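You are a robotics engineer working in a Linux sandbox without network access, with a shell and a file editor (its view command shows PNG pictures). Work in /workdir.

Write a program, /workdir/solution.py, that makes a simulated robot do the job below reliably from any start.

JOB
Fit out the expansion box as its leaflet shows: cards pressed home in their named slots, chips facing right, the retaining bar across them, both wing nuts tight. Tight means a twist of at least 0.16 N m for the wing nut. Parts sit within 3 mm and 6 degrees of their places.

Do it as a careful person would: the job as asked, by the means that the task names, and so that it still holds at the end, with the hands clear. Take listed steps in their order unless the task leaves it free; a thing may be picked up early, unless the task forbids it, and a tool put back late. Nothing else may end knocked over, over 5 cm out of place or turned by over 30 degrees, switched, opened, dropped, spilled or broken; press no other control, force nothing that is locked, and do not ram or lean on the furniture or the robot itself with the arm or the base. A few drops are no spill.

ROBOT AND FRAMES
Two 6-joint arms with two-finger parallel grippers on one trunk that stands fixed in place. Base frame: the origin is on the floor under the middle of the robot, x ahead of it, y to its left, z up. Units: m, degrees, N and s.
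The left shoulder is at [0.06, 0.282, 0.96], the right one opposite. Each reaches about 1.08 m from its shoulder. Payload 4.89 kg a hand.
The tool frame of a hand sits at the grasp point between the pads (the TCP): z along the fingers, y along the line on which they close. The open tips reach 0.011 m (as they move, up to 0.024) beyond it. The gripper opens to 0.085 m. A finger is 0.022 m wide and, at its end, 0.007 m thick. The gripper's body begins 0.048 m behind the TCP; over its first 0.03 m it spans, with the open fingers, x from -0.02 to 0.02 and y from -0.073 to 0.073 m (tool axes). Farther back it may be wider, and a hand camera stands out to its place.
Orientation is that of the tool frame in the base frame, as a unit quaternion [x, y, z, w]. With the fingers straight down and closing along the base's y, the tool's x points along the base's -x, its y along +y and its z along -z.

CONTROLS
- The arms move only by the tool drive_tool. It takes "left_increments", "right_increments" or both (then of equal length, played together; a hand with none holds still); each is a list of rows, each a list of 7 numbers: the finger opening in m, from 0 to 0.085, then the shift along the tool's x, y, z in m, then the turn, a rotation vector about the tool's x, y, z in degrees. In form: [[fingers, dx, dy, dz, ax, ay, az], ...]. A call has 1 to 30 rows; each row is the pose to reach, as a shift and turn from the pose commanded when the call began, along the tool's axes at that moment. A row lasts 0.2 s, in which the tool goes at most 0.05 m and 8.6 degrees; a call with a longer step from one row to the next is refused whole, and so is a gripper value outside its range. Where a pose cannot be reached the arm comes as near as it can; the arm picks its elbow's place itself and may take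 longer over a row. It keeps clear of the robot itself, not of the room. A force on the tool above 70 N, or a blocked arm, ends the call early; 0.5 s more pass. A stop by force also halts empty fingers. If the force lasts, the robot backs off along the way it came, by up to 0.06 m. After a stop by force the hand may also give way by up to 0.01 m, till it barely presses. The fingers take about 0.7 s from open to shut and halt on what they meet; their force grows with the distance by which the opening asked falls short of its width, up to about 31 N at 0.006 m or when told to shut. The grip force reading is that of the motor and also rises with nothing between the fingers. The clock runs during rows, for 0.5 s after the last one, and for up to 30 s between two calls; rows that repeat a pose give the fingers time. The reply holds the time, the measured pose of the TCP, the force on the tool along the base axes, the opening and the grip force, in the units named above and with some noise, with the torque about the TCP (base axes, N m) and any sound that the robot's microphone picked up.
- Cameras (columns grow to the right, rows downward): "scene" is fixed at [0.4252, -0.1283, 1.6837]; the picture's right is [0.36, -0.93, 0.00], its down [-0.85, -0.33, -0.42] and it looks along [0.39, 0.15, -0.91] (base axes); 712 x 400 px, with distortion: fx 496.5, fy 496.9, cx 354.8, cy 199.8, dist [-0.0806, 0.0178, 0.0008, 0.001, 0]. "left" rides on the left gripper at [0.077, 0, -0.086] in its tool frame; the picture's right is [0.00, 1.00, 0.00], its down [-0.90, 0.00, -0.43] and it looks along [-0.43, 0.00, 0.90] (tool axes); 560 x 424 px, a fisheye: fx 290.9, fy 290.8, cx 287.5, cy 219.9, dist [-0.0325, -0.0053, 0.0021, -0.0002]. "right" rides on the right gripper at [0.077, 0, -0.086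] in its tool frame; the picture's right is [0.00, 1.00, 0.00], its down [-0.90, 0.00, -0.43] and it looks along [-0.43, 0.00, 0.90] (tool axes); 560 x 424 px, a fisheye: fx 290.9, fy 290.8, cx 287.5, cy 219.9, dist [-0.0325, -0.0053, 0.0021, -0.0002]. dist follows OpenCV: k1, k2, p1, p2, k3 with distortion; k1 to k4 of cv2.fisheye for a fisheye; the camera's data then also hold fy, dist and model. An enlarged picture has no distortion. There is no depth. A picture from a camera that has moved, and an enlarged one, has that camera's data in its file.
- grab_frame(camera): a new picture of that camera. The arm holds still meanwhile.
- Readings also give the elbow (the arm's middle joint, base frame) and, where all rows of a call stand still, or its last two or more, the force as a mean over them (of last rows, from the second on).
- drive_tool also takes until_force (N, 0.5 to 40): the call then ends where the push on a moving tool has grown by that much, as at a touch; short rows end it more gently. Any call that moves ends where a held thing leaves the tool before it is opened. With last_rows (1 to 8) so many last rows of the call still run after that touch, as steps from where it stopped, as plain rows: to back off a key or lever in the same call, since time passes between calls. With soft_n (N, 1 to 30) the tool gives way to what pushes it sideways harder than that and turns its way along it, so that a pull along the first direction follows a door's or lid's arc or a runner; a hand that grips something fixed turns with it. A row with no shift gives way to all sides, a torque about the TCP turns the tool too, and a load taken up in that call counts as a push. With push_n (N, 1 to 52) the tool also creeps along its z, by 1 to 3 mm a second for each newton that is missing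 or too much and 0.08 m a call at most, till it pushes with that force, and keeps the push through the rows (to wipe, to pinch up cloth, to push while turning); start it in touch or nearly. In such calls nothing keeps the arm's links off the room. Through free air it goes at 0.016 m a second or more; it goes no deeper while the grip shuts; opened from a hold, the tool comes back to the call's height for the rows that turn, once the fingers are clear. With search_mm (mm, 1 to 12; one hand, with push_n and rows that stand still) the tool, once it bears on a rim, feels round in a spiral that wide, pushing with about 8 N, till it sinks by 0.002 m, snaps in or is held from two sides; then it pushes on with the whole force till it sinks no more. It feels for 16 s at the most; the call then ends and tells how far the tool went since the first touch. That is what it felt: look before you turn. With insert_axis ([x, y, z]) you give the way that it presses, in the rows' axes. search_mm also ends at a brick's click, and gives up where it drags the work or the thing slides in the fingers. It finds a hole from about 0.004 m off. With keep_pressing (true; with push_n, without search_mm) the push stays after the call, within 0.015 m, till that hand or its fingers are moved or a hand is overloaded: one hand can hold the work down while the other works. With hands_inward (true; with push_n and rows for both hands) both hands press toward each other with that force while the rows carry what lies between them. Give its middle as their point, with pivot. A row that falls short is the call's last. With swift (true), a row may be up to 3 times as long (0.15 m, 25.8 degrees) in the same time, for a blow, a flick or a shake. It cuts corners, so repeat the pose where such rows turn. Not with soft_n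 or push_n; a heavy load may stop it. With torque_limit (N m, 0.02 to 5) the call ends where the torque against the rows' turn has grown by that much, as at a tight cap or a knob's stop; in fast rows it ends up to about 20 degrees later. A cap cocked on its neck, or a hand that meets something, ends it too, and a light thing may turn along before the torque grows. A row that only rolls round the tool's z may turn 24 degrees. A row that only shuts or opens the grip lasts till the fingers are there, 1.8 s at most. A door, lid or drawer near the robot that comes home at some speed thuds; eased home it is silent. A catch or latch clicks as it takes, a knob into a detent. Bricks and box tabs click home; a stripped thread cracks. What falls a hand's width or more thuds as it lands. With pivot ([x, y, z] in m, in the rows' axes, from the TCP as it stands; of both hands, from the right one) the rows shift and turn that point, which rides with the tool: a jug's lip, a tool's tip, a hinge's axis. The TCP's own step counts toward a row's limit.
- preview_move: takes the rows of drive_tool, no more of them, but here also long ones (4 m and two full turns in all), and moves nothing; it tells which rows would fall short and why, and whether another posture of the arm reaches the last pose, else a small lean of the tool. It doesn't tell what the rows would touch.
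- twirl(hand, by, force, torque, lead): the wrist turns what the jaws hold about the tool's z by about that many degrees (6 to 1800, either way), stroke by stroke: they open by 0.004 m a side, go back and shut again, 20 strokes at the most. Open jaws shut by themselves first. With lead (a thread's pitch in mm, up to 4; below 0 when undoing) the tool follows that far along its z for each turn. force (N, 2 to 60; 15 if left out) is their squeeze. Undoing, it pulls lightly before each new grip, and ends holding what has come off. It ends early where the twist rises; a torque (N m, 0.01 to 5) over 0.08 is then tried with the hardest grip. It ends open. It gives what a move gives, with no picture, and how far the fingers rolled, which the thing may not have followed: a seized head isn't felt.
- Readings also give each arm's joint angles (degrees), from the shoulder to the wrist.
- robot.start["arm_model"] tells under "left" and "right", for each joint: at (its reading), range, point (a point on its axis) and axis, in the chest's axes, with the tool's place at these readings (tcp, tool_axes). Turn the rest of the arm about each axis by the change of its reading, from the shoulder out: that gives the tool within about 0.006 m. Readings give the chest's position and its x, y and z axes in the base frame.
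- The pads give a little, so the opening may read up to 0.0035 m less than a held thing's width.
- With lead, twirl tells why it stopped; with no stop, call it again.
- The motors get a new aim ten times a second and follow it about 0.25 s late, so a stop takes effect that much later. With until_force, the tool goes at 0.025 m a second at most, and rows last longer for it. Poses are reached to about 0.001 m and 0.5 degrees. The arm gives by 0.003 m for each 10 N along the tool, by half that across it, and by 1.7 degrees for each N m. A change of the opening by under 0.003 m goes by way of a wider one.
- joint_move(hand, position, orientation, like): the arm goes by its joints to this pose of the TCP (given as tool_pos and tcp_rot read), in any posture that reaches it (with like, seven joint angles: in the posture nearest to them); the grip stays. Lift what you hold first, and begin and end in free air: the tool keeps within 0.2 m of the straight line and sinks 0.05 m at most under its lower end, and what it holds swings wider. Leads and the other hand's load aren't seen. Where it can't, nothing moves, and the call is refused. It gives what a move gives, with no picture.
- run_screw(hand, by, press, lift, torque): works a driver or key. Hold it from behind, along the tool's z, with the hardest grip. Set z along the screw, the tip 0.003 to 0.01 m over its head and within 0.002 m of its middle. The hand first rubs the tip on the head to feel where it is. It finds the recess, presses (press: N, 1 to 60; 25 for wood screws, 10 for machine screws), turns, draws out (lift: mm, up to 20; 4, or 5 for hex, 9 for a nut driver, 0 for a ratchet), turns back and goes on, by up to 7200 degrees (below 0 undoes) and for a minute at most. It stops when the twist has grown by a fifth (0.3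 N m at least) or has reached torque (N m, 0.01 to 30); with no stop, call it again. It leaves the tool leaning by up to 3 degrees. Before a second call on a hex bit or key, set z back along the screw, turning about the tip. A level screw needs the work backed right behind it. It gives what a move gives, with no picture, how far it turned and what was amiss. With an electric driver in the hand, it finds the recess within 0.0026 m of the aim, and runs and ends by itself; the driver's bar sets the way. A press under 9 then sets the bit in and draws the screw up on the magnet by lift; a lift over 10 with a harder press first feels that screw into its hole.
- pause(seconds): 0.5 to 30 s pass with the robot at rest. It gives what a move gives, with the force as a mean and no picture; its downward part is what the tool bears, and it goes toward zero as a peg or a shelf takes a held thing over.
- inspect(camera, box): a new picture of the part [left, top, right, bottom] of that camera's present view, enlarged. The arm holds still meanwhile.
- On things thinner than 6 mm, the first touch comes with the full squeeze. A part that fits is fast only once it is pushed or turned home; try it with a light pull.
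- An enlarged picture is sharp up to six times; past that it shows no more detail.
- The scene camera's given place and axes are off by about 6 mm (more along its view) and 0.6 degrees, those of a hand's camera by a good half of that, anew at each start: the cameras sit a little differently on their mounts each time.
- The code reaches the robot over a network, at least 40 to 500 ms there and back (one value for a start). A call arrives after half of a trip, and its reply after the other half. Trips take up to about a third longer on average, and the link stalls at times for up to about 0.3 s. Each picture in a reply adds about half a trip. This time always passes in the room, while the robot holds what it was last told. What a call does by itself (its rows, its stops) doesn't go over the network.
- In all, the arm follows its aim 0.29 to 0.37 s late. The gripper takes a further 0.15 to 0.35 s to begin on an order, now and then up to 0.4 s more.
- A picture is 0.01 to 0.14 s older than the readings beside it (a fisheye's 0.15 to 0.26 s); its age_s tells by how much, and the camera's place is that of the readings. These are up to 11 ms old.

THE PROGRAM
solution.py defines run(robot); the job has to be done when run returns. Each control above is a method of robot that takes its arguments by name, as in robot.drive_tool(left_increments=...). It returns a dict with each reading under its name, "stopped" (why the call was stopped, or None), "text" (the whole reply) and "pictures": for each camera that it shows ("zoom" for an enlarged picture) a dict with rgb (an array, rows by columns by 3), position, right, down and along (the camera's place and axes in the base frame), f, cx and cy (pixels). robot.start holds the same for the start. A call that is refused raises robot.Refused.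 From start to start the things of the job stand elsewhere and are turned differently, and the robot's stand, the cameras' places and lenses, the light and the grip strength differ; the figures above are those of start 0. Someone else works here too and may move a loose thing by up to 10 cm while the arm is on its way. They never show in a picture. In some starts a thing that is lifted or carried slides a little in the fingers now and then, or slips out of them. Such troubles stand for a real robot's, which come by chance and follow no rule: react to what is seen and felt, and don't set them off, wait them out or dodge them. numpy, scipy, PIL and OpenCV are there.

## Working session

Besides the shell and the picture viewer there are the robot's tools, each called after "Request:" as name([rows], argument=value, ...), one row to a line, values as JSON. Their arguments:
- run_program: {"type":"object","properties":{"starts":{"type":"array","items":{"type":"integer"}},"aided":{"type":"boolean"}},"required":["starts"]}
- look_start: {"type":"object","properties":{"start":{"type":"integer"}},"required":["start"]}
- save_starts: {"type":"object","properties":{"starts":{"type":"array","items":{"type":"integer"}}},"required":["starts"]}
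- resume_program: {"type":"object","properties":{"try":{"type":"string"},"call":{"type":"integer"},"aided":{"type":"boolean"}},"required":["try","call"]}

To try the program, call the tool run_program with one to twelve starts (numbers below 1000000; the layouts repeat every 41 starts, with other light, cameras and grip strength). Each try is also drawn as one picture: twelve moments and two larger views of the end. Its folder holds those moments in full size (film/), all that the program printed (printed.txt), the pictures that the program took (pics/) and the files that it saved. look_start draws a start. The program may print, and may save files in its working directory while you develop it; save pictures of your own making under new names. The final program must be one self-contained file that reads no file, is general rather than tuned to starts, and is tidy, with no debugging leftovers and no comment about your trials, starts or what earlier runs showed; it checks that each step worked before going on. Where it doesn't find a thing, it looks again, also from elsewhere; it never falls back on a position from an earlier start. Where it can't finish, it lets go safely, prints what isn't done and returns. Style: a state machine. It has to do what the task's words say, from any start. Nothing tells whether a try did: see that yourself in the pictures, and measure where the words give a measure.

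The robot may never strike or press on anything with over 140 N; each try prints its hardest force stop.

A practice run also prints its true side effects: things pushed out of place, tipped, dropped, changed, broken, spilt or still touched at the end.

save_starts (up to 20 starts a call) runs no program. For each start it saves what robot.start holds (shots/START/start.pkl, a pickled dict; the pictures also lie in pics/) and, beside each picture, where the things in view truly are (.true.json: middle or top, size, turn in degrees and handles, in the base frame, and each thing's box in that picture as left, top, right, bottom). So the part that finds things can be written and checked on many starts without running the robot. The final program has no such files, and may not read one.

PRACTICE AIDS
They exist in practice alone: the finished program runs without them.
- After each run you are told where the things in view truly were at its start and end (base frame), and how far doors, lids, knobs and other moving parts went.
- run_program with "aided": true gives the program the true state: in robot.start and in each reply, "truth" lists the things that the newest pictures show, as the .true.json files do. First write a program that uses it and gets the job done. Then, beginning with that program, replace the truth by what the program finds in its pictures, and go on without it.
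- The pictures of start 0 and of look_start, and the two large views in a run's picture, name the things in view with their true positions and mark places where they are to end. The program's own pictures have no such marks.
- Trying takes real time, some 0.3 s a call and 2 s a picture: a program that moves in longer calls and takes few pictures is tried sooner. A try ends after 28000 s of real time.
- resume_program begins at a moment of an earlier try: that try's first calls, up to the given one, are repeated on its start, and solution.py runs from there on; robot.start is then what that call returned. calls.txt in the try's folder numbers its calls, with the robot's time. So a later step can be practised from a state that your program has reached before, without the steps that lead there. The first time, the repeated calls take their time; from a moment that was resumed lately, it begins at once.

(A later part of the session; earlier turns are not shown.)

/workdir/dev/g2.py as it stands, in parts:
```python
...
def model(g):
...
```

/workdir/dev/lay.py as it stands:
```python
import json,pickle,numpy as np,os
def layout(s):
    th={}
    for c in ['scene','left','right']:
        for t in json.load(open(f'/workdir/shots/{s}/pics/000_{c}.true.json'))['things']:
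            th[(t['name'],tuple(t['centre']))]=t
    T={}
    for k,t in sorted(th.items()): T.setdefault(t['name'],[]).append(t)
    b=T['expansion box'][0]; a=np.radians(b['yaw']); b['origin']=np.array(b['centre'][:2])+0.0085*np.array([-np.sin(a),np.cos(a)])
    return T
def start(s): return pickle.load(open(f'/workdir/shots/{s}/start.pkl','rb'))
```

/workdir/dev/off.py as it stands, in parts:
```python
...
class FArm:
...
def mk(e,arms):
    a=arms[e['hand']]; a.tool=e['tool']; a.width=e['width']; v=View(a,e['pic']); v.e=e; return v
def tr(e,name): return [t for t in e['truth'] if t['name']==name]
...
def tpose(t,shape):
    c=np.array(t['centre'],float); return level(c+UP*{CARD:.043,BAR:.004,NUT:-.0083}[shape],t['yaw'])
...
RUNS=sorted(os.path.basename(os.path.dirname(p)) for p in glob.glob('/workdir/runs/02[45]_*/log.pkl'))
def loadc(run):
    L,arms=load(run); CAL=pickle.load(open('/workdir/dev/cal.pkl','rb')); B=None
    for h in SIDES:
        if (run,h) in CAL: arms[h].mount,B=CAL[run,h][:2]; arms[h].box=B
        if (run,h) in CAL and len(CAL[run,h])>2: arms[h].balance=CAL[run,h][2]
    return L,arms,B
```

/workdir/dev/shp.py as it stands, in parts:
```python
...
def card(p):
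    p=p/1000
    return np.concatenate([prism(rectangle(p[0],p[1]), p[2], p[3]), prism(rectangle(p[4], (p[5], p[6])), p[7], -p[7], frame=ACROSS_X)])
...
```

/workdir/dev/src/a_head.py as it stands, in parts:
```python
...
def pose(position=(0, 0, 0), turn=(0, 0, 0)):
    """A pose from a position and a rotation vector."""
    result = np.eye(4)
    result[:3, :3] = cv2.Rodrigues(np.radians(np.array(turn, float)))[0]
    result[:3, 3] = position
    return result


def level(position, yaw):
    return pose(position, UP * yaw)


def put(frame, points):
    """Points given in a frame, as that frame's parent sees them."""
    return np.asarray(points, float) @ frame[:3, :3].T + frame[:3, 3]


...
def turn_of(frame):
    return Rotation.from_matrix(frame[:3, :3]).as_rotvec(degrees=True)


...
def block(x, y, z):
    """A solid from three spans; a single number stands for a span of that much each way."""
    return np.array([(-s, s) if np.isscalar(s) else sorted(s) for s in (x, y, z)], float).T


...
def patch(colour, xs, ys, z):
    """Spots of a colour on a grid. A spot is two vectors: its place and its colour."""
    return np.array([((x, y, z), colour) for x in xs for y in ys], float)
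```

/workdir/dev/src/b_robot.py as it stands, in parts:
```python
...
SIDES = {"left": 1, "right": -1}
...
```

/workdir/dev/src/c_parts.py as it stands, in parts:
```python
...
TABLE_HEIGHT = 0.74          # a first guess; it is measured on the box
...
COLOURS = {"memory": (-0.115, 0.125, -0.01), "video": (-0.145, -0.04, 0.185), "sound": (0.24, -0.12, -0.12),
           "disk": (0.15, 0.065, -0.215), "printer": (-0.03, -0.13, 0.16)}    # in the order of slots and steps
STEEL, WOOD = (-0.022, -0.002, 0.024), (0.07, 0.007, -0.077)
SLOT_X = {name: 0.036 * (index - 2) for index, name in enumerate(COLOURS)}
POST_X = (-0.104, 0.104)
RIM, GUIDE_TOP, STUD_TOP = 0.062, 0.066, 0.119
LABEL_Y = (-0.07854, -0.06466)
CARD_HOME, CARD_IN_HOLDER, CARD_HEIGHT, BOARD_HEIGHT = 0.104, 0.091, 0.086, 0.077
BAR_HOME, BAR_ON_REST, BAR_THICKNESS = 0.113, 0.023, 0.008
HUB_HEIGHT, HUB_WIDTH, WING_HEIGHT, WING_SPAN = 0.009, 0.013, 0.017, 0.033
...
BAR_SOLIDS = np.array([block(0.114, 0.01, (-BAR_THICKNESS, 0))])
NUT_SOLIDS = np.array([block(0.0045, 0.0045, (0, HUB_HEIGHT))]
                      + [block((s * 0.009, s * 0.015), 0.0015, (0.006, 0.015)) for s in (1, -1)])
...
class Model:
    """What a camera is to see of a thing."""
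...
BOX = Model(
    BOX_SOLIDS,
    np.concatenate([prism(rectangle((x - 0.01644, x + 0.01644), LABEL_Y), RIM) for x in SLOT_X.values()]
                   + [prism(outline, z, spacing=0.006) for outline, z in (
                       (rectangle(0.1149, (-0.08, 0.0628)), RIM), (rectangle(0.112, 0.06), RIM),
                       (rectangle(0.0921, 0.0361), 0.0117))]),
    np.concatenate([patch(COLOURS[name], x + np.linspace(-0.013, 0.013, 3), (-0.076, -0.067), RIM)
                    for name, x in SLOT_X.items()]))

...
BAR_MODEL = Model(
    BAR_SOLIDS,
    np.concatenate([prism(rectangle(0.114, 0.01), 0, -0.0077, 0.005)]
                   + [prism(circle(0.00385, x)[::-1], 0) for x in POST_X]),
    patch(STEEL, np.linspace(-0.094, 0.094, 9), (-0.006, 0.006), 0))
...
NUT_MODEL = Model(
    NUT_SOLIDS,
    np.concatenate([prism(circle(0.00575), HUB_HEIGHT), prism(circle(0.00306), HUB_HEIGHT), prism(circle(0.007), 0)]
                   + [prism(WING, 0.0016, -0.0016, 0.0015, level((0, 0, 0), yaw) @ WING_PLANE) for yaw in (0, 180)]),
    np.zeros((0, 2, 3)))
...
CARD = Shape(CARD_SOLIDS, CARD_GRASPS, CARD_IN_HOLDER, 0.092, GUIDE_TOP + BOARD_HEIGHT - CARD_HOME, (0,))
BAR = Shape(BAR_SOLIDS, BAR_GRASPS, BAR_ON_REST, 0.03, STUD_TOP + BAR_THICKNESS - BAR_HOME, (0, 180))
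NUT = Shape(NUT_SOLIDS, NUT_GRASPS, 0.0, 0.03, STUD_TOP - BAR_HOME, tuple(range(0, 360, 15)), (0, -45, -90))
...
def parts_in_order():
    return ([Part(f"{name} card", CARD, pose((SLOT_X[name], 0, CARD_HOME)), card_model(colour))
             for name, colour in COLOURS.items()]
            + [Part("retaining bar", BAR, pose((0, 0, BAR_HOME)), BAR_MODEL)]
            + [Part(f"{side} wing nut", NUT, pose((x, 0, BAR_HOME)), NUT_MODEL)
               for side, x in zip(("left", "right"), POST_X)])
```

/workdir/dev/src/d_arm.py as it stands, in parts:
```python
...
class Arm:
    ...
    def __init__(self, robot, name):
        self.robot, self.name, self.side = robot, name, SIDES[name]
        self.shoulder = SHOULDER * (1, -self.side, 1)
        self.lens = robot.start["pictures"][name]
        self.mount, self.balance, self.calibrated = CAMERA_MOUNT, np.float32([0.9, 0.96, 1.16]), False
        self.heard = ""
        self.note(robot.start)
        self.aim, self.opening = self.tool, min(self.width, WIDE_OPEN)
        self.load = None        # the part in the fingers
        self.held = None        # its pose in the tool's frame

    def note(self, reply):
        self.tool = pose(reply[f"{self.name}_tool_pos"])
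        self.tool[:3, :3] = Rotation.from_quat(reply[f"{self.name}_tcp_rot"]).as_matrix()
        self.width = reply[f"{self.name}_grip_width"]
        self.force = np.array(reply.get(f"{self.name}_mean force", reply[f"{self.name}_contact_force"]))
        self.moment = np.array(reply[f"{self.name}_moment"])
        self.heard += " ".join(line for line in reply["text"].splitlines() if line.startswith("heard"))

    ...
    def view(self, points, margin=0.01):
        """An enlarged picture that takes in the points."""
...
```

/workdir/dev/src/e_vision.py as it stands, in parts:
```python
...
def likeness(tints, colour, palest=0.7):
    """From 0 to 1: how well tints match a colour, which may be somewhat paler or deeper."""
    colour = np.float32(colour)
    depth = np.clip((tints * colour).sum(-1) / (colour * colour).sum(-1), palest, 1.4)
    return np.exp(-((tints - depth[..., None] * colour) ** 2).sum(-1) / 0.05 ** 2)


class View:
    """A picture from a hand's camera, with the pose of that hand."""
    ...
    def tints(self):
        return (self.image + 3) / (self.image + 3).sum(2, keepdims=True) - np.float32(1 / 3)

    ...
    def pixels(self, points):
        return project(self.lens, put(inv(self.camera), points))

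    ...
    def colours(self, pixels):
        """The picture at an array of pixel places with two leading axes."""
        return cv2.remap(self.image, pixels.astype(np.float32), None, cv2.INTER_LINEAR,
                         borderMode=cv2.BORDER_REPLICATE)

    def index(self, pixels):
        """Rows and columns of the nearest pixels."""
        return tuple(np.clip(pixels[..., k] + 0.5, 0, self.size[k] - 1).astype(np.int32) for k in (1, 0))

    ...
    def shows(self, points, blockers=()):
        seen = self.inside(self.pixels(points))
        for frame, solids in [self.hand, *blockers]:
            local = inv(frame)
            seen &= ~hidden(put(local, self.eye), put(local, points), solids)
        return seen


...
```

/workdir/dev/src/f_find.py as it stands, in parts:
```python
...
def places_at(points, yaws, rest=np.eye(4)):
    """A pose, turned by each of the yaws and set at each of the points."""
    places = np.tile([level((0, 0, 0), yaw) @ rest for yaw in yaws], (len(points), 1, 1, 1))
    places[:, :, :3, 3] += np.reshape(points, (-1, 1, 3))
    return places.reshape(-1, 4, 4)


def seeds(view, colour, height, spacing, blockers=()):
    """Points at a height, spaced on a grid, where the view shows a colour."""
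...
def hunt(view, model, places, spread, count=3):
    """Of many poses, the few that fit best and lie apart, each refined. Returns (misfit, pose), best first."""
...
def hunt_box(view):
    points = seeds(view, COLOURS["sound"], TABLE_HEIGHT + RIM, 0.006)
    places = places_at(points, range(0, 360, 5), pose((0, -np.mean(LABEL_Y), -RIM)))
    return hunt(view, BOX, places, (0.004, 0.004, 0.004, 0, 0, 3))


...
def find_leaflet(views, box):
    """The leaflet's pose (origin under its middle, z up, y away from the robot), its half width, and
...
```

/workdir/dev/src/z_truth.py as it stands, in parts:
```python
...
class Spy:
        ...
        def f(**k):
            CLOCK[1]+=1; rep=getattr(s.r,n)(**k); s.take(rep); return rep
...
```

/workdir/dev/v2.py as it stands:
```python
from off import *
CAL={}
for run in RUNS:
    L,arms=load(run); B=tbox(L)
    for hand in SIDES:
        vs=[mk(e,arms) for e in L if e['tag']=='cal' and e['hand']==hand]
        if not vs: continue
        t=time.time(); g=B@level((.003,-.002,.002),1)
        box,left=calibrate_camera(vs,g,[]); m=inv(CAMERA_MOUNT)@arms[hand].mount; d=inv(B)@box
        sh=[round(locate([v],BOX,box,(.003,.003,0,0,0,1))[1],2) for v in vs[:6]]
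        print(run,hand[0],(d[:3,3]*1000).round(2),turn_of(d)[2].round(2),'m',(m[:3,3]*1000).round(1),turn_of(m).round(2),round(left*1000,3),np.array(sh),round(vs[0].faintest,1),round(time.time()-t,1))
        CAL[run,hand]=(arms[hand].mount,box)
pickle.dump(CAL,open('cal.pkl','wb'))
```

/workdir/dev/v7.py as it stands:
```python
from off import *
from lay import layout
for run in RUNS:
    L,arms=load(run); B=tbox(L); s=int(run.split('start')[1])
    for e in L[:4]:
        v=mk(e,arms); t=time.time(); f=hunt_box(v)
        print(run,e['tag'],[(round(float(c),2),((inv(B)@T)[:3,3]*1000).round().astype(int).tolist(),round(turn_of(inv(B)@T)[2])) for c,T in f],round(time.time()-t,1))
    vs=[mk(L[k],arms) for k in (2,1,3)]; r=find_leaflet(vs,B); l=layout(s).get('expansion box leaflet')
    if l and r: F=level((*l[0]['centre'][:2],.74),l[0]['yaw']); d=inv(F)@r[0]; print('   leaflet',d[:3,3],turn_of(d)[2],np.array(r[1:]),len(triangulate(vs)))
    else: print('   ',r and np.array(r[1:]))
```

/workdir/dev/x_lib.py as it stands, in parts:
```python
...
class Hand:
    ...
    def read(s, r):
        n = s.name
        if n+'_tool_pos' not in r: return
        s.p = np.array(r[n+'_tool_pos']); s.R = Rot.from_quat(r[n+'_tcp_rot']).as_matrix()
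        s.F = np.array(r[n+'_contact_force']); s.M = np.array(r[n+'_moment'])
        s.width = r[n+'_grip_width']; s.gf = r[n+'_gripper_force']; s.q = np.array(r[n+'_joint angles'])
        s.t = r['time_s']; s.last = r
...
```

View /workdir/view/a.png

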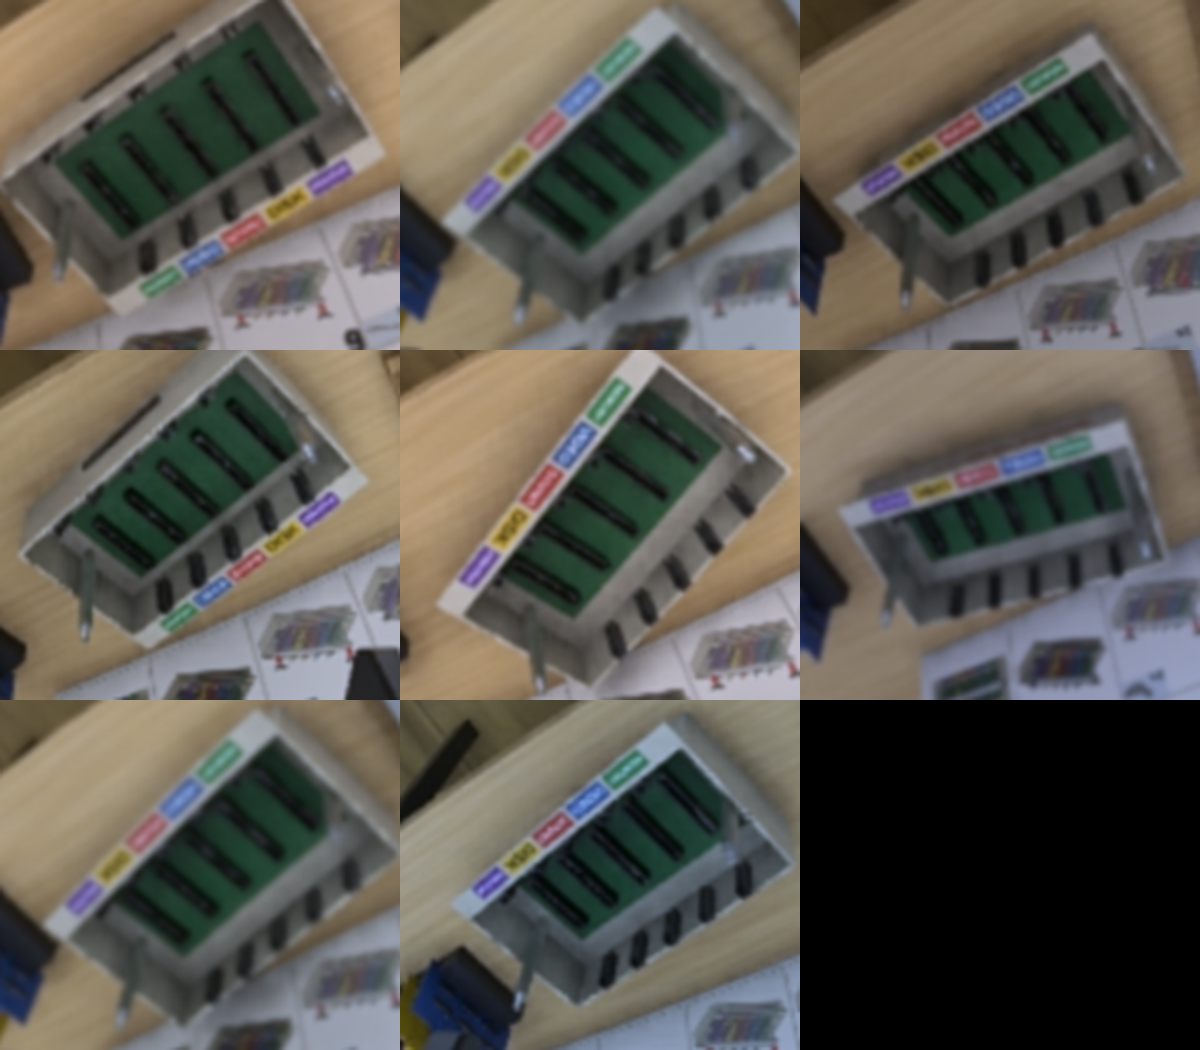

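```bash
cd /workdir/dev; python3 - <<'E'
p='src/f_find.py'; s=open(p).read()
s=s.replace('''    points = seeds(view, COLOURS["sound"], TABLE_HEIGHT + RIM, 0.006)
    places = places_at(points, range(0, 360, 5), pose((0, -np.mean(LABEL_Y), -RIM)))
''','''    points = seeds(view, GREEN, TABLE_HEIGHT + MAIN_BOARD, 0.006)
    places = places_at(points, range(0, 360, 5), pose((0.018, 0, -MAIN_BOARD)))
''')
open(p,'w').write(s)
p='src/c_parts.py'; s=open(p).read()
s=s.replace("RIM, GUIDE_TOP, STUD_TOP = 0.062, 0.066, 0.119","MAIN_BOARD, RIM, GUIDE_TOP, STUD_TOP = 0.0117, 0.062, 0.066, 0.119")
s=s.replace("0.0361), 0.0117))","0.0361), MAIN_BOARD))")
s=s.replace('''    np.concatenate([patch(COLOURS[name], x + np.linspace(-0.013, 0.013, 3), (-0.076, -0.067), RIM)
                    for name, x in SLOT_X.items()]))''','''    np.concatenate([patch(0.7 * np.array(COLOURS[name]), x + np.linspace(-0.013, 0.013, 3), (-0.076, -0.067), RIM)
                    for name, x in SLOT_X.items()]
                   + [patch(GREEN, (-0.054, -0.018, 0.018, 0.054), (-0.015, 0.015), MAIN_BOARD)]))''')
s=s.replace('''STEEL, WOOD = (-0.022, -0.002, 0.024), (0.07, 0.007, -0.077)''','''GREEN, STEEL, WOOD = COLOURS["memory"], (-0.022, -0.002, 0.024), (0.07, 0.007, -0.077)''')
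open(p,'w').write(s)
E
python3 v7.py | grep -v '^  '
cat > v9.py <<'E'
from off import *
from lay import layout,start
for s in range(40):
    st=start(s); T=layout(s); b=T['expansion box'][0]; B=level((*b['origin'],.74),b['yaw']); out=[]
    for h in SIDES:
        a=FArm(h,[]); a.tool=pose(st[h+'_tool_pos']); a.width=.085; v=View(a,st['pictures'][h])
        vis=v.shows(put(B,BOX.spots[:,0])).mean(); f=hunt_box(v)
        if f: d=inv(B)@f[0][1]; out.append(f"{h[0]} vis {vis:.2f} cost {f[0][0]:.2f} err {norm(d[:3,3])*1000:4.0f} {turn_of(d)[2]:4.0f}")
    print(s,*out,sep='  | ')
E
python3 v9.py
```

```text
024_start1 search [(0.17, [-2, -4, 1], 1), (0.42, [11, 4, -6], -5), (0.51, [10, -16, 4], -10)] 1.0
024_start1 tall [(0.16, [-2, -4, -2], 0), (0.43, [16, -5, -1], -2), (0.43, [-18, -7, 3], 1)] 1.0
024_start1 tall [(0.14, [-3, -6, 1], 0), (0.42, [-14, -6, 1], 0), (0.52, [25, -7, 2], 0)] 0.9
024_start1 tall [(0.17, [-5, -7, 4], 0), (0.47, [-19, -7, 4], 1), (0.54, [12, -18, 0], -13)] 0.9
024_start7 search [(0.25, [-8, -5, -6], 0), (0.52, [-17, -11, -4], 7), (0.56, [17, -4, -5], 0)] 0.9
024_start7 tall [(0.26, [-8, -5, -2], 1), (0.55, [9, 2, 6], -2), (0.6, [-35, -8, -6], 0)] 0.9
024_start7 tall [(0.24, [-7, -7, -3], 1), (0.52, [-17, -14, -5], 8), (0.55, [16, -8, -4], 0)] 0.9
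024_start7 tall [(0.28, [-7, -6, -2], 0), (0.53, [-16, -14, -3], 5), (0.57, [19, -3, 1], 0)] 0.8
024_start8 search [(0.22, [2, -2, -5], 0), (0.49, [10, -2, -1], -5), (0.51, [-18, -5, 4], 0)] 0.9
024_start8 tall [(0.19, [0, -3, -5], 0), (0.46, [13, 2, -3], -8), (0.51, [2, -14, 4], -6)] 0.8
024_start8 tall [(0.23, [-2, -3, -3], 0), (0.44, [15, -3, -4], 0), (0.53, [-26, -5, 1], 0)] 0.9
024_start8 tall [(0.26, [1, -3, -4], 0), (0.51, [11, 2, -3], -9), (0.52, [-20, -5, 4], 0)] 1.1
025_start1 search [(0.17, [-2, -4, 3], 0), (0.45, [-17, -6, 6], 1), (0.48, [10, 6, 2], -8)] 0.9
025_start1 tall [(0.18, [-5, -7, 2], 0), (0.43, [12, 0, -4], 0), (0.46, [-18, -8, 3], 1)] 0.9
025_start1 tall [(0.15, [-4, -7, 1], 1), (0.43, [-18, -7, 1], 1), (0.5, [9, -15, 0], -9)] 0.9
025_start1 tall [(0.17, [-5, -7, 3], 1), (0.42, [15, -3, -5], 1), (0.47, [-19, -8, 2], 1)] 0.9
025_start10 search [(0.21, [-2, 0, -3], 0), (0.41, [-13, 2, -1], 0), (0.48, [17, 7, 6], -2)] 0.9
025_start10 tall [(0.19, [-3, -2, -4], -1), (0.49, [16, -3, -3], -2), (0.52, [-21, -5, -5], 2)] 1.0
025_start10 tall [(0.22, [2, 2, 3], -1), (0.45, [-16, -1, -4], 0), (0.49, [15, 3, 2], -1)] 0.9
025_start10 tall [(0.21, [-5, -2, -4], 0), (0.48, [-9, -9, -4], 6), (0.5, [17, 4, 5], -3)] 0.8
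025_start11 search [(0.19, [1, 4, 2], 1), (0.49, [-13, 5, 0], 1), (0.53, [14, -7, -1], -9)] 0.9
025_start11 tall [(0.2, [-1, 3, 2], 0), (0.48, [-16, 2, 2], 0), (0.54, [30, 2, 1], -1)] 0.8
025_start11 tall [(0.19, [-2, 3, 3], 1), (0.46, [12, -2, -3], -8), (0.48, [-15, 2, 2], 1)] 0.8
025_start11 tall [(0.2, [0, 3, 1], 0), (0.48, [-15, 3, 2], 1), (0.54, [10, -8, 0], -6)] 0.9
025_start12 search [(0.36, [1, -3, 1], 0), (0.59, [18, 8, -3], -9), (0.6, [-24, -3, 0], 1)] 0.8
025_start12 tall [(0.3, [0, -3, -1], 0), (0.6, [-24, -3, -1], 0), (0.61, [28, -4, -1], -1)] 0.8
025_start12 tall [(0.35, [1, -4, -1], 0), (0.6, [-20, -6, 2], 3), (0.63, [28, -4, -1], -1)] 0.9
025_start12 tall [(0.33, [3, -2, -5], 0), (0.56, [-15, -6, 1], 1), (0.6, [29, -5, -1], -2)] 0.8
025_start8 search [(0.22, [1, -3, -3], 0), (0.44, [12, -2, -4], 0), (0.48, [-16, -3, 2], 1)] 0.9
025_start8 tall [(0.19, [-1, -2, -3], 0), (0.42, [13, -3, -2], -1), (0.48, [-21, -7, 5], 1)] 0.9
025_start8 tall [(0.23, [0, -3, -4], 0), (0.45, [16, -2, -6], -2), (0.49, [-18, -5, 1], 1)] 0.9
025_start8 tall [(0.24, [1, -2, -5], 0), (0.45, [11, -3, -4], -1), (0.54, [-23, -5, 4], 3)] 0.9
025_start9 search [(0.34, [2, 9, 1], 1), (0.55, [-11, 9, 1], 1), (0.69, [-53, 11, -5], 2)] 0.7
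025_start9 tall [(0.32, [0, 9, 1], 1), (0.55, [-12, 8, 3], 0), (0.61, [14, 2, 0], -8)] 0.7
025_start9 tall [(0.37, [5, 9, -1], 0), (0.55, [-14, 8, 3], 1), (0.7, [-52, 16, -6], 0)] 0.7
025_start9 tall [(0.34, [5, 9, -1], 0), (0.54, [-17, 8, 3], 1), (0.62, [19, 1, 4], -5)] 0.7
0  | l vis 1.00 cost 0.24 err    2   -0  | r vis 0.97 cost 0.32 err    8    0
1  | l vis 0.66 cost 0.36 err    4    0  | r vis 1.00 cost 0.31 err    8    1
2  | l vis 0.92 cost 0.61 err   25    1  | r vis 0.97 cost 0.41 err    1   -1
3  | l vis 1.00 cost 0.24 err    6    0  | r vis 1.00 cost 0.26 err    5    0
4  | l vis 0.97 cost 0.22 err    6    0  | r vis 0.87 cost 0.29 err    7   -0
5  | l vis 1.00 cost 0.20 err    3    1  | r vis 1.00 cost 0.21 err    7    0
6  | l vis 1.00 cost 0.24 err    6   -1  | r vis 0.92 cost 0.49 err    7    0
7  | l vis 0.89 cost 0.31 err    6   -0  | r vis 0.24 cost 0.38 err    8   -0
8  | l vis 0.84 cost 0.32 err    4   -0  | r vis 0.92 cost 0.25 err    7   -0
9  | l vis 1.00 cost 0.33 err   10    0  | r vis 1.00 cost 0.22 err    4    1
10  | l vis 0.89 cost 0.31 err    4   -0  | r vis 0.13 cost 0.62 err   14   -1
11  | l vis 0.74 cost 0.38 err   10    1  | r vis 0.55 cost 0.44 err    8   -1
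12  | l vis 0.61 cost 0.53 err    6   -1  | r vis 0.42 cost 0.72 err  318 -169
13  | l vis 1.00 cost 0.19 err    7    0  | r vis 0.03 cost 0.68 err  285 -164
14  | l vis 0.97 cost 0.23 err    5   -1  | r vis 0.87 cost 0.37 err    5    0
15  | l vis 1.00 cost 0.30 err    7   -1  | r vis 0.76 cost 0.62 err   11   -4
16  | l vis 0.97 cost 0.20 err    6    1  | r vis 0.71 cost 0.40 err   11   -0
17  | l vis 1.00 cost 0.24 err    6   -0  | r vis 0.87 cost 0.67 err  258  -89
18  | l vis 1.00 cost 0.17 err    4    1  | r vis 1.00 cost 0.27 err    9    1
19  | l vis 0.95 cost 0.19 err    2    0  | r vis 0.97 cost 0.30 err    5   -1
20  | l vis 1.00 cost 0.20 err    6   -0  | r vis 1.00 cost 0.26 err    5    0
21  | l vis 1.00 cost 0.24 err    6    0  | r vis 0.74 cost 0.43 err    7    1
22  | l vis 1.00 cost 0.35 err    2   -1  | r vis 0.76 cost 0.43 err    3    1
23  | l vis 1.00 cost 0.22 err    6    1  | r vis 1.00 cost 0.28 err    6    0
24  | l vis 0.45 cost 0.70 err  326   97  | r vis 1.00 cost 0.33 err    6    0
25  | l vis 0.37 cost 0.56 err    3   -0  | r vis 1.00 cost 0.36 err    8   -0
26  | l vis 1.00 cost 0.19 err    3    0  | r vis 1.00 cost 0.28 err    6   -0
27  | l vis 0.50 cost 0.55 err    5    0  | r vis 0.00 cost 0.72 err  315   77
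28  | l vis 1.00 cost 0.33 err    4   -0  | r vis 1.00 cost 0.31 err    7   -1
29  | l vis 0.84 cost 0.51 err   14    2  | r vis 1.00 cost 0.29 err    5    1
30  | l vis 1.00 cost 0.23 err    4   -0  | r vis 1.00 cost 0.34 err    6   -0
31  | l vis 0.71 cost 0.35 err    3   -1  | r vis 0.50 cost 0.26 err   10    0
32  | l vis 1.00 cost 0.22 err    6    0  | r vis 1.00 cost 0.32 err    7    1
33  | l vis 0.47 cost 0.50 err   10    1  | r vis 1.00 cost 0.30 err    8    0
34  | l vis 1.00 cost 0.19 err    2   -0  | r vis 1.00 cost 0.25 err    2   -1
35  | l vis 0.66 cost 0.49 err    6    0  | r vis 1.00 cost 0.28 err    2    0
36  | l vis 0.50 cost 0.53 err    7    1  | r vis 0.97 cost 0.34 err   10    1
37  | l vis 1.00 cost 0.20 err    5    0  | r vis 0.76 cost 0.48 err   12   -0
38  | l vis 0.74 cost 0.42 err    6   -0  | r vis 0.13 cost 0.72 err   48  -83
39  | l vis 1.00 cost 0.24 err    1    0  | r vis 1.00 cost 0.27 err   12    0
```

```bash
cd /workdir/dev; cat >> src/f_find.py <<'E'


def white_balance(views, box):
    """Gains that turn the cream of the box's ledge white."""
    ledge = put(box, patch(STEEL, (-0.108, -0.1, 0.1, 0.108), (-0.074, -0.068), RIM)[:, 0])
    cream = np.median(np.vstack([view.colours(view.pixels(ledge)[None])[0][view.shows(ledge)] for view in views]), 0)
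    return np.float32(cream.mean() / cream)


def chip_side(views, card, place, blockers):
    """Above 0 where the chips of a card face its +x, below 0 where they face away; near 0 if unclear."""
    bare = []
    for side in (1, -1):
        face = put(place, [(side * 0.001, y, z) for y in np.linspace(-0.046, 0.046, 40)
                           for z in np.linspace(-0.06, -0.02, 20)])
        match = [likeness(view.tints[view.index(view.pixels(face))], card.spots[0, 1], 0.5)
                 [view.shows(face, [(place, card.solids), *blockers])] for view in views
                 if side * put(inv(place), view.eye)[0] > 0.015]
        match = np.concatenate([[], *match])
        if len(match) < 100:
            return 0.0
        bare.append(match.mean())
    return (bare[1] - bare[0]) / max(*bare, 0.1)
E
python3 - <<'E'
p='/workdir/dev/v2.py'; s=open(p).read()
s=s.replace("CAL[run,hand]=(arms[hand].mount,box)","CAL[run,hand]=(arms[hand].mount,box,arms[hand].balance*white_balance(vs,box))")
open(p,'w').write(s)
E
python3 v2.py > /dev/null
cat > v10.py <<'E'
from off import *
PARTS={p.name:p for p in parts_in_order()}
def hunt_card(v,part,block): 
    pts=seeds(v,part.model.spots[0,1],.74+CARD_IN_HOLDER,.004,block)
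    return hunt(v,part.model,places_at(pts,range(0,180,6),pose((.0045,0,0))),(.003,.003,.001,0,0,3))
def hunt_bar(v,part,block): 
    pts=seeds(v,STEEL,.74+BAR_ON_REST,.006,block)
    return hunt(v,part.model,places_at(pts,range(0,180,3)),(.004,.004,.001,0,0,1.5))
for run in RUNS[1:]:
    L,arms,B=loadc(run)
    for e in L:
        if e['tag']!='area': continue
        v=mk(e,arms); out=[]
        for n,p in PARTS.items():
            ts=[t for x in L[:14] for t in tr(x,n)]
            if p.shape is NUT or not ts: continue
            T=tpose(ts[0],p.shape); t0=time.time()
            f=(hunt_card if p.shape is CARD else hunt_bar)(v,p,[(B,[block(.115,.08,(0,.12))])])
            out.append(f"{n[:3]} {'V' if v.shows(T[None,:3,3])[0] else '-'} "+(' '.join(f"{c:.2f}/{norm((X-T)[:3,3])*1000:.0f}" for c,X in f[:2]))+f" t{time.time()-t0:.1f}")
        print(run[4:],e['hand'][0],*out,sep=' | ')
E
python3 v10.py
```

```text
start7 | l | mem - 0.55/405 0.62/28 t0.4 | vid V 0.31/20 0.39/23 t0.3 | sou - 0.74/202 0.76/124 t0.2 | dis V 0.26/21 0.31/22 t0.5 | pri V 0.42/13 0.45/23 t0.3 | ret V 0.35/384 0.38/339 t2.9
start7 | r | mem V 0.38/1 0.49/20 t0.4 | vid V 0.19/0 0.39/18 t0.4 | sou V 0.40/2 0.48/15 t0.3 | dis V 0.21/3 0.36/22 t0.4 | pri V 0.30/1 0.40/23 t0.4 | ret V 0.30/936 0.33/1060 t2.9
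start8 | l | mem - 0.49/421 0.52/427 t0.4 | vid V 0.30/16 0.34/45 t0.5 | sou - 0.75/56 t0.1 | dis V 0.35/21 0.38/35 t0.4 | pri - 0.61/22 0.66/45 t0.2 | ret V 0.26/486 0.26/586 t2.9
start8 | r | mem V 0.39/2 0.52/25 t0.5 | vid V 0.31/2 0.40/22 t0.4 | sou V 0.32/3 0.51/29 t0.4 | dis V 0.27/2 0.40/386 t0.5 | pri V 0.35/1 0.46/24 t0.4 | ret V 0.31/883 0.36/1012 t2.8
start1 | l | mem - 0.52/418 0.55/415 t0.3 | vid V 0.28/16 0.38/34 t0.5 | sou -  t0.0 | dis - 0.42/331 0.42/361 t0.5 | pri - 0.77/38 t0.1 | ret V 0.31/448 0.31/392 t3.3
start1 | r | mem V 0.40/2 0.47/28 t0.5 | vid V 0.28/1 0.43/26 t0.4 | sou V 0.32/2 0.47/18 t0.3 | dis V 0.26/2 0.42/22 t0.4 | pri V 0.33/2 0.43/29 t0.4 | ret V 0.24/557 0.26/741 t3.0
start10 | l | mem V 0.37/16 0.41/35 t0.4 | vid V 0.26/16 0.28/49 t0.5 | sou - 0.51/35 0.59/51 t0.3 | dis V 0.24/7 0.35/27 t0.5 | pri V 0.30/14 0.46/23 t0.3 | ret V 0.24/632 0.25/606 t2.6
start10 | r | mem V 0.36/1 0.47/27 t0.5 | vid V 0.35/2 0.39/23 t0.4 | sou V 0.35/2 0.51/17 t0.4 | dis V 0.28/1 0.37/19 t0.4 | pri V 0.37/5 0.45/20 t0.3 | ret V 0.32/1098 0.33/993 t2.5
start11 | l | mem - 0.54/438 0.55/441 t0.4 | vid V 0.28/14 0.31/40 t0.5 | sou - 0.80/116 t0.1 | dis - 0.37/243 0.37/400 t0.5 | pri - 0.76/46 0.80/289 t0.2 | ret V 0.25/519 0.25/508 t3.1
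start11 | r | mem V 0.40/1 0.40/1 t0.5 | vid V 0.32/2 0.41/27 t0.5 | sou V 0.32/1 0.49/15 t0.4 | dis V 0.31/2 0.34/359 t0.5 | pri V 0.29/1 0.40/19 t0.4 | ret V 0.26/1036 0.27/958 t3.2
start12 | l | mem - 0.56/530 0.57/441 t0.4 | vid V 0.29/16 0.30/42 t0.5 | sou -  t0.0 | dis - 0.48/28 0.49/385 t0.4 | pri - 0.59/276 0.68/258 t0.2 | ret V 0.32/462 0.35/432 t3.3
start12 | r | mem V 0.41/2 0.46/220 t0.5 | vid V 0.28/1 0.43/28 t0.4 | sou V 0.37/2 0.48/29 t0.3 | dis V 0.26/2 0.40/394 t0.5 | pri V 0.37/1 0.45/30 t0.4 | ret V 0.26/1003 0.26/979 t3.8
start8 | l | mem - 0.55/424 0.57/421 t0.4 | vid V 0.29/12 0.34/37 t0.5 | sou - 0.78/61 t0.1 | dis V 0.39/320 0.43/377 t0.5 | pri - 0.64/26 0.66/42 t0.2 | ret V 0.27/561 0.28/479 t3.0
start8 | r | mem V 0.41/2 0.51/22 t0.5 | vid V 0.34/1 0.43/30 t0.5 | sou V 0.30/2 0.50/18 t0.4 | dis V 0.29/2 0.40/392 t0.6 | pri V 0.36/2 0.46/22 t0.4 | ret V 0.33/1001 0.34/1029 t3.3
start9 | l | mem V 0.30/17 0.42/30 t0.5 | vid V 0.28/20 0.31/43 t0.5 | sou V 0.29/16 0.45/32 t0.3 | dis V 0.26/4 0.35/31 t0.5 | pri V 0.26/10 0.45/22 t0.3 | ret V 0.29/343 0.29/387 t3.5
start9 | r | mem V 0.34/2 0.39/29 t0.6 | vid V 0.31/2 0.41/24 t0.4 | sou V 0.31/2 0.43/10 t0.4 | dis V 0.30/4 0.37/18 t0.5 | pri V 0.38/12 0.44/7 t0.4 | ret V 0.30/635 0.33/922 t3.0
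```

```bash
cd /workdir/dev; cat > v11.py <<'E'
from off import *
PARTS={p.name:p for p in parts_in_order()}
BARH=Model(BAR_SOLIDS,BAR_MODEL.edges,np.concatenate([BAR_MODEL.spots,patch(WOOD,np.linspace(-.12,.12,9),(-.02,.02),-.008)]))
NUTH=Model(NUT_SOLIDS,NUT_MODEL.edges,np.concatenate([patch(STEEL,(-.0032,.0032),(-.0032,.0032),HUB_HEIGHT),patch(STEEL,(-.012,.012),(0,),.0165),patch(STEEL,(-.008,.008),(0,),.0125),patch(WOOD,(-.022,0,.022),(-.018,.018),.008),patch(WOOD,(-.027,.027),(0,),.008)]))
def hunt_bar(v,block): 
    pts=seeds(v,STEEL,.74+BAR_ON_REST,.006,block)
    return hunt(v,BARH,places_at(pts,range(0,180,3)),(.004,.004,.001,0,0,1.5))
def hunt_nut(v,block): 
    pts=seeds(v,STEEL,.74+HUB_HEIGHT,.002,block)
    return hunt(v,NUTH,places_at(pts,range(0,360,15),pose((0,.0045,-HUB_HEIGHT))),(.0015,.0015,0,0,0,8),4),len(pts)
for run in RUNS[1:]:
    L,arms,B=loadc(run); F,hw,back,top=find_leaflet([mk(L[k],arms) for k in (2,1,3)],B)
    block_=[(B,[block(.115,.08,(0,.12))]),(F,[block(hw,(0,.2),(0,top/3)),block(hw,(back/3,.2),(0,top)),block(2,(back,2),(-1,1))])]
    for e in L:
        if e['tag'] not in('area','find') or e['hand']=='right' and e['tag']=='area': continue
        v=mk(e,arms); t0=time.time(); out=[]
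        if e['tag']=='area' or 'bar' in e['part']:
            T=tpose(tr(e,'retaining bar')[0],BAR); f=hunt_bar(v,block_); out.append('bar '+' '.join(f"{c:.2f}/{norm((X-T)[:3,3])*1000:.0f}" for c,X in f)+f" t{time.time()-t0:.1f}")
        Ts=[tpose(t,NUT) for t in tr(e,'wing nut') if t['centre'][2]<.8]; t0=time.time()
        if Ts:
            f,n=hunt_nut(v,block_); out.append(f'nuts {len(Ts)} '+' '.join(f"{c:.2f}/{min(norm((X-T)[:3,3]) for T in Ts)*1000:.0f}" for c,X in f)+f" n{n} t{time.time()-t0:.1f}")
        print(run[4:],e['tag'],e['hand'][0],*out,sep=' | ')
E
python3 v11.py
```

```text
start7 | area | l | bar 0.13/2 0.25/31 0.26/37 t3.7 | nuts 2 0.37/1 0.41/63 0.42/215 0.43/208 n31808 t3.5
start7 | find | l | nuts 2 0.30/1 0.34/0 0.39/211 0.47/218 n12540 t1.3
start7 | find | l | nuts 2 0.31/1 0.31/1 0.40/218 0.49/258 n12757 t1.4
start7 | find | l | nuts 1 0.35/1 0.42/212 0.44/233 0.50/276 n14995 t1.6
start8 | area | l | bar 0.16/1 0.23/17 0.26/30 t2.9 | nuts 2 0.34/1 0.42/207 0.46/203 0.49/184 n25567 t3.7
start8 | find | l | bar 0.08/1 0.16/16 0.18/20 t0.6 | nuts 2 0.33/1 0.41/2 0.44/202 0.45/189 n2868 t0.6
start8 | find | l | nuts 2 0.36/0 0.37/1 0.42/205 0.50/250 n12613 t1.6
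start8 | find | l | nuts 2 0.36/1 0.37/1 0.42/205 0.49/252 n12202 t1.5
start8 | find | l | nuts 1 0.39/1 0.43/220 0.49/253 0.49/274 n12740 t1.5
start1 | area | l | bar 0.12/2 0.24/20 0.27/23 t3.0 | nuts 2 0.30/1 0.35/1 0.42/148 0.43/111 n29202 t3.8
start1 | find | l | bar 0.09/1 0.14/11 0.23/34 t0.6 | nuts 2 0.29/1 0.30/0 0.43/147 0.45/147 n1701 t0.8
start1 | find | l | nuts 2 0.30/1 0.31/1 0.42/182 0.45/180 n13187 t1.9
start1 | find | l | nuts 1 0.30/0 0.45/177 0.51/182 0.55/162 n6051 t1.0
start1 | find | l | nuts 1 0.43/5 0.45/159 0.52/167 0.55/184 n6298 t1.0
start10 | area | l | bar 0.18/2 0.23/21 0.27/25 t4.2 | nuts 2 0.32/1 0.42/89 0.44/121 0.47/520 n30472 t5.8
start10 | find | r | nuts 2 0.29/1 0.36/1 0.43/87 0.45/94 n1839 t0.8
start10 | find | l | nuts 2 0.28/1 0.38/1 0.43/84 0.48/94 n2917 t0.8
start10 | find | l | nuts 2 0.24/1 0.33/1 0.42/84 0.48/94 n2991 t0.8
start10 | find | l | bar 0.08/1 0.19/19 0.21/19 t0.8 | nuts 2 0.24/1 0.31/1 0.43/95 0.45/90 n3242 t0.8
start10 | find | l | nuts 2 0.31/1 0.35/126 0.37/1 0.44/138 n12504 t1.6
start10 | find | l | nuts 1 0.28/1 0.42/122 0.54/131 0.55/173 n5462 t1.0
start11 | area | l | bar 0.10/1 0.18/18 0.19/23 t3.6 | nuts 2 0.43/71 0.43/68 0.46/127 0.46/120 n28298 t3.7
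start11 | find | r | nuts 2 0.41/368 0.42/474 0.45/542 0.48/556 n5613 t0.9
start11 | find | r | nuts 2 0.41/469 0.41/369 0.45/492 0.48/553 n5681 t0.9
start11 | find | l | nuts 2 0.27/0 0.34/1 0.38/75 0.38/236 n13486 t1.7
start11 | find | l | nuts 1 0.30/1 0.56/235 0.56/232 0.58/239 n429 t0.9
start12 | area | l | bar 0.14/1 0.26/19 0.27/24 t3.6 | nuts 2 0.34/0 0.43/147 0.47/123 0.47/108 n28737 t4.6
start12 | find | l | nuts 2 0.31/2 0.32/0 0.43/114 0.48/118 n14280 t2.1
start12 | find | l | nuts 1 0.31/0 0.44/114 0.46/196 0.49/170 n5933 t1.1
start8 | area | l | bar 0.16/2 0.25/27 0.28/26 t3.5 | nuts 2 0.33/1 0.43/206 0.47/195 0.50/187 n25710 t4.0
start8 | find | l | nuts 2 0.36/0 0.38/1 0.44/209 0.47/262 n12567 t1.6
start8 | find | l | nuts 1 0.40/1 0.44/217 0.54/219 0.56/102 n12586 t1.7
start8 | find | l | nuts 1 0.31/1 0.45/251 0.54/260 0.55/127 n12609 t1.8
start9 | area | l | bar 0.14/1 0.25/22 0.25/19 t4.2 | nuts 2 0.35/1 0.41/99 0.43/151 0.43/151 n29343 t4.9
start9 | find | r | bar 0.12/1 0.26/27 0.27/18 t0.7 | nuts 2 0.31/1 0.32/2 0.43/155 0.45/102 n4081 t0.8
start9 | find | l | bar 0.08/1 0.19/18 0.21/25 t0.6 | nuts 2 0.29/1 0.31/1 0.44/149 0.46/74 n2050 t0.6
start9 | find | l | nuts 2 0.30/1 0.31/1 0.39/157 0.52/170 n5921 t1.0
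start9 | find | l | nuts 1 0.28/0 0.42/186 0.51/190 0.56/195 n7124 t1.1
start9 | find | l | nuts 1 0.26/0 0.44/186 0.50/190 0.57/170 n6878 t1.2
```

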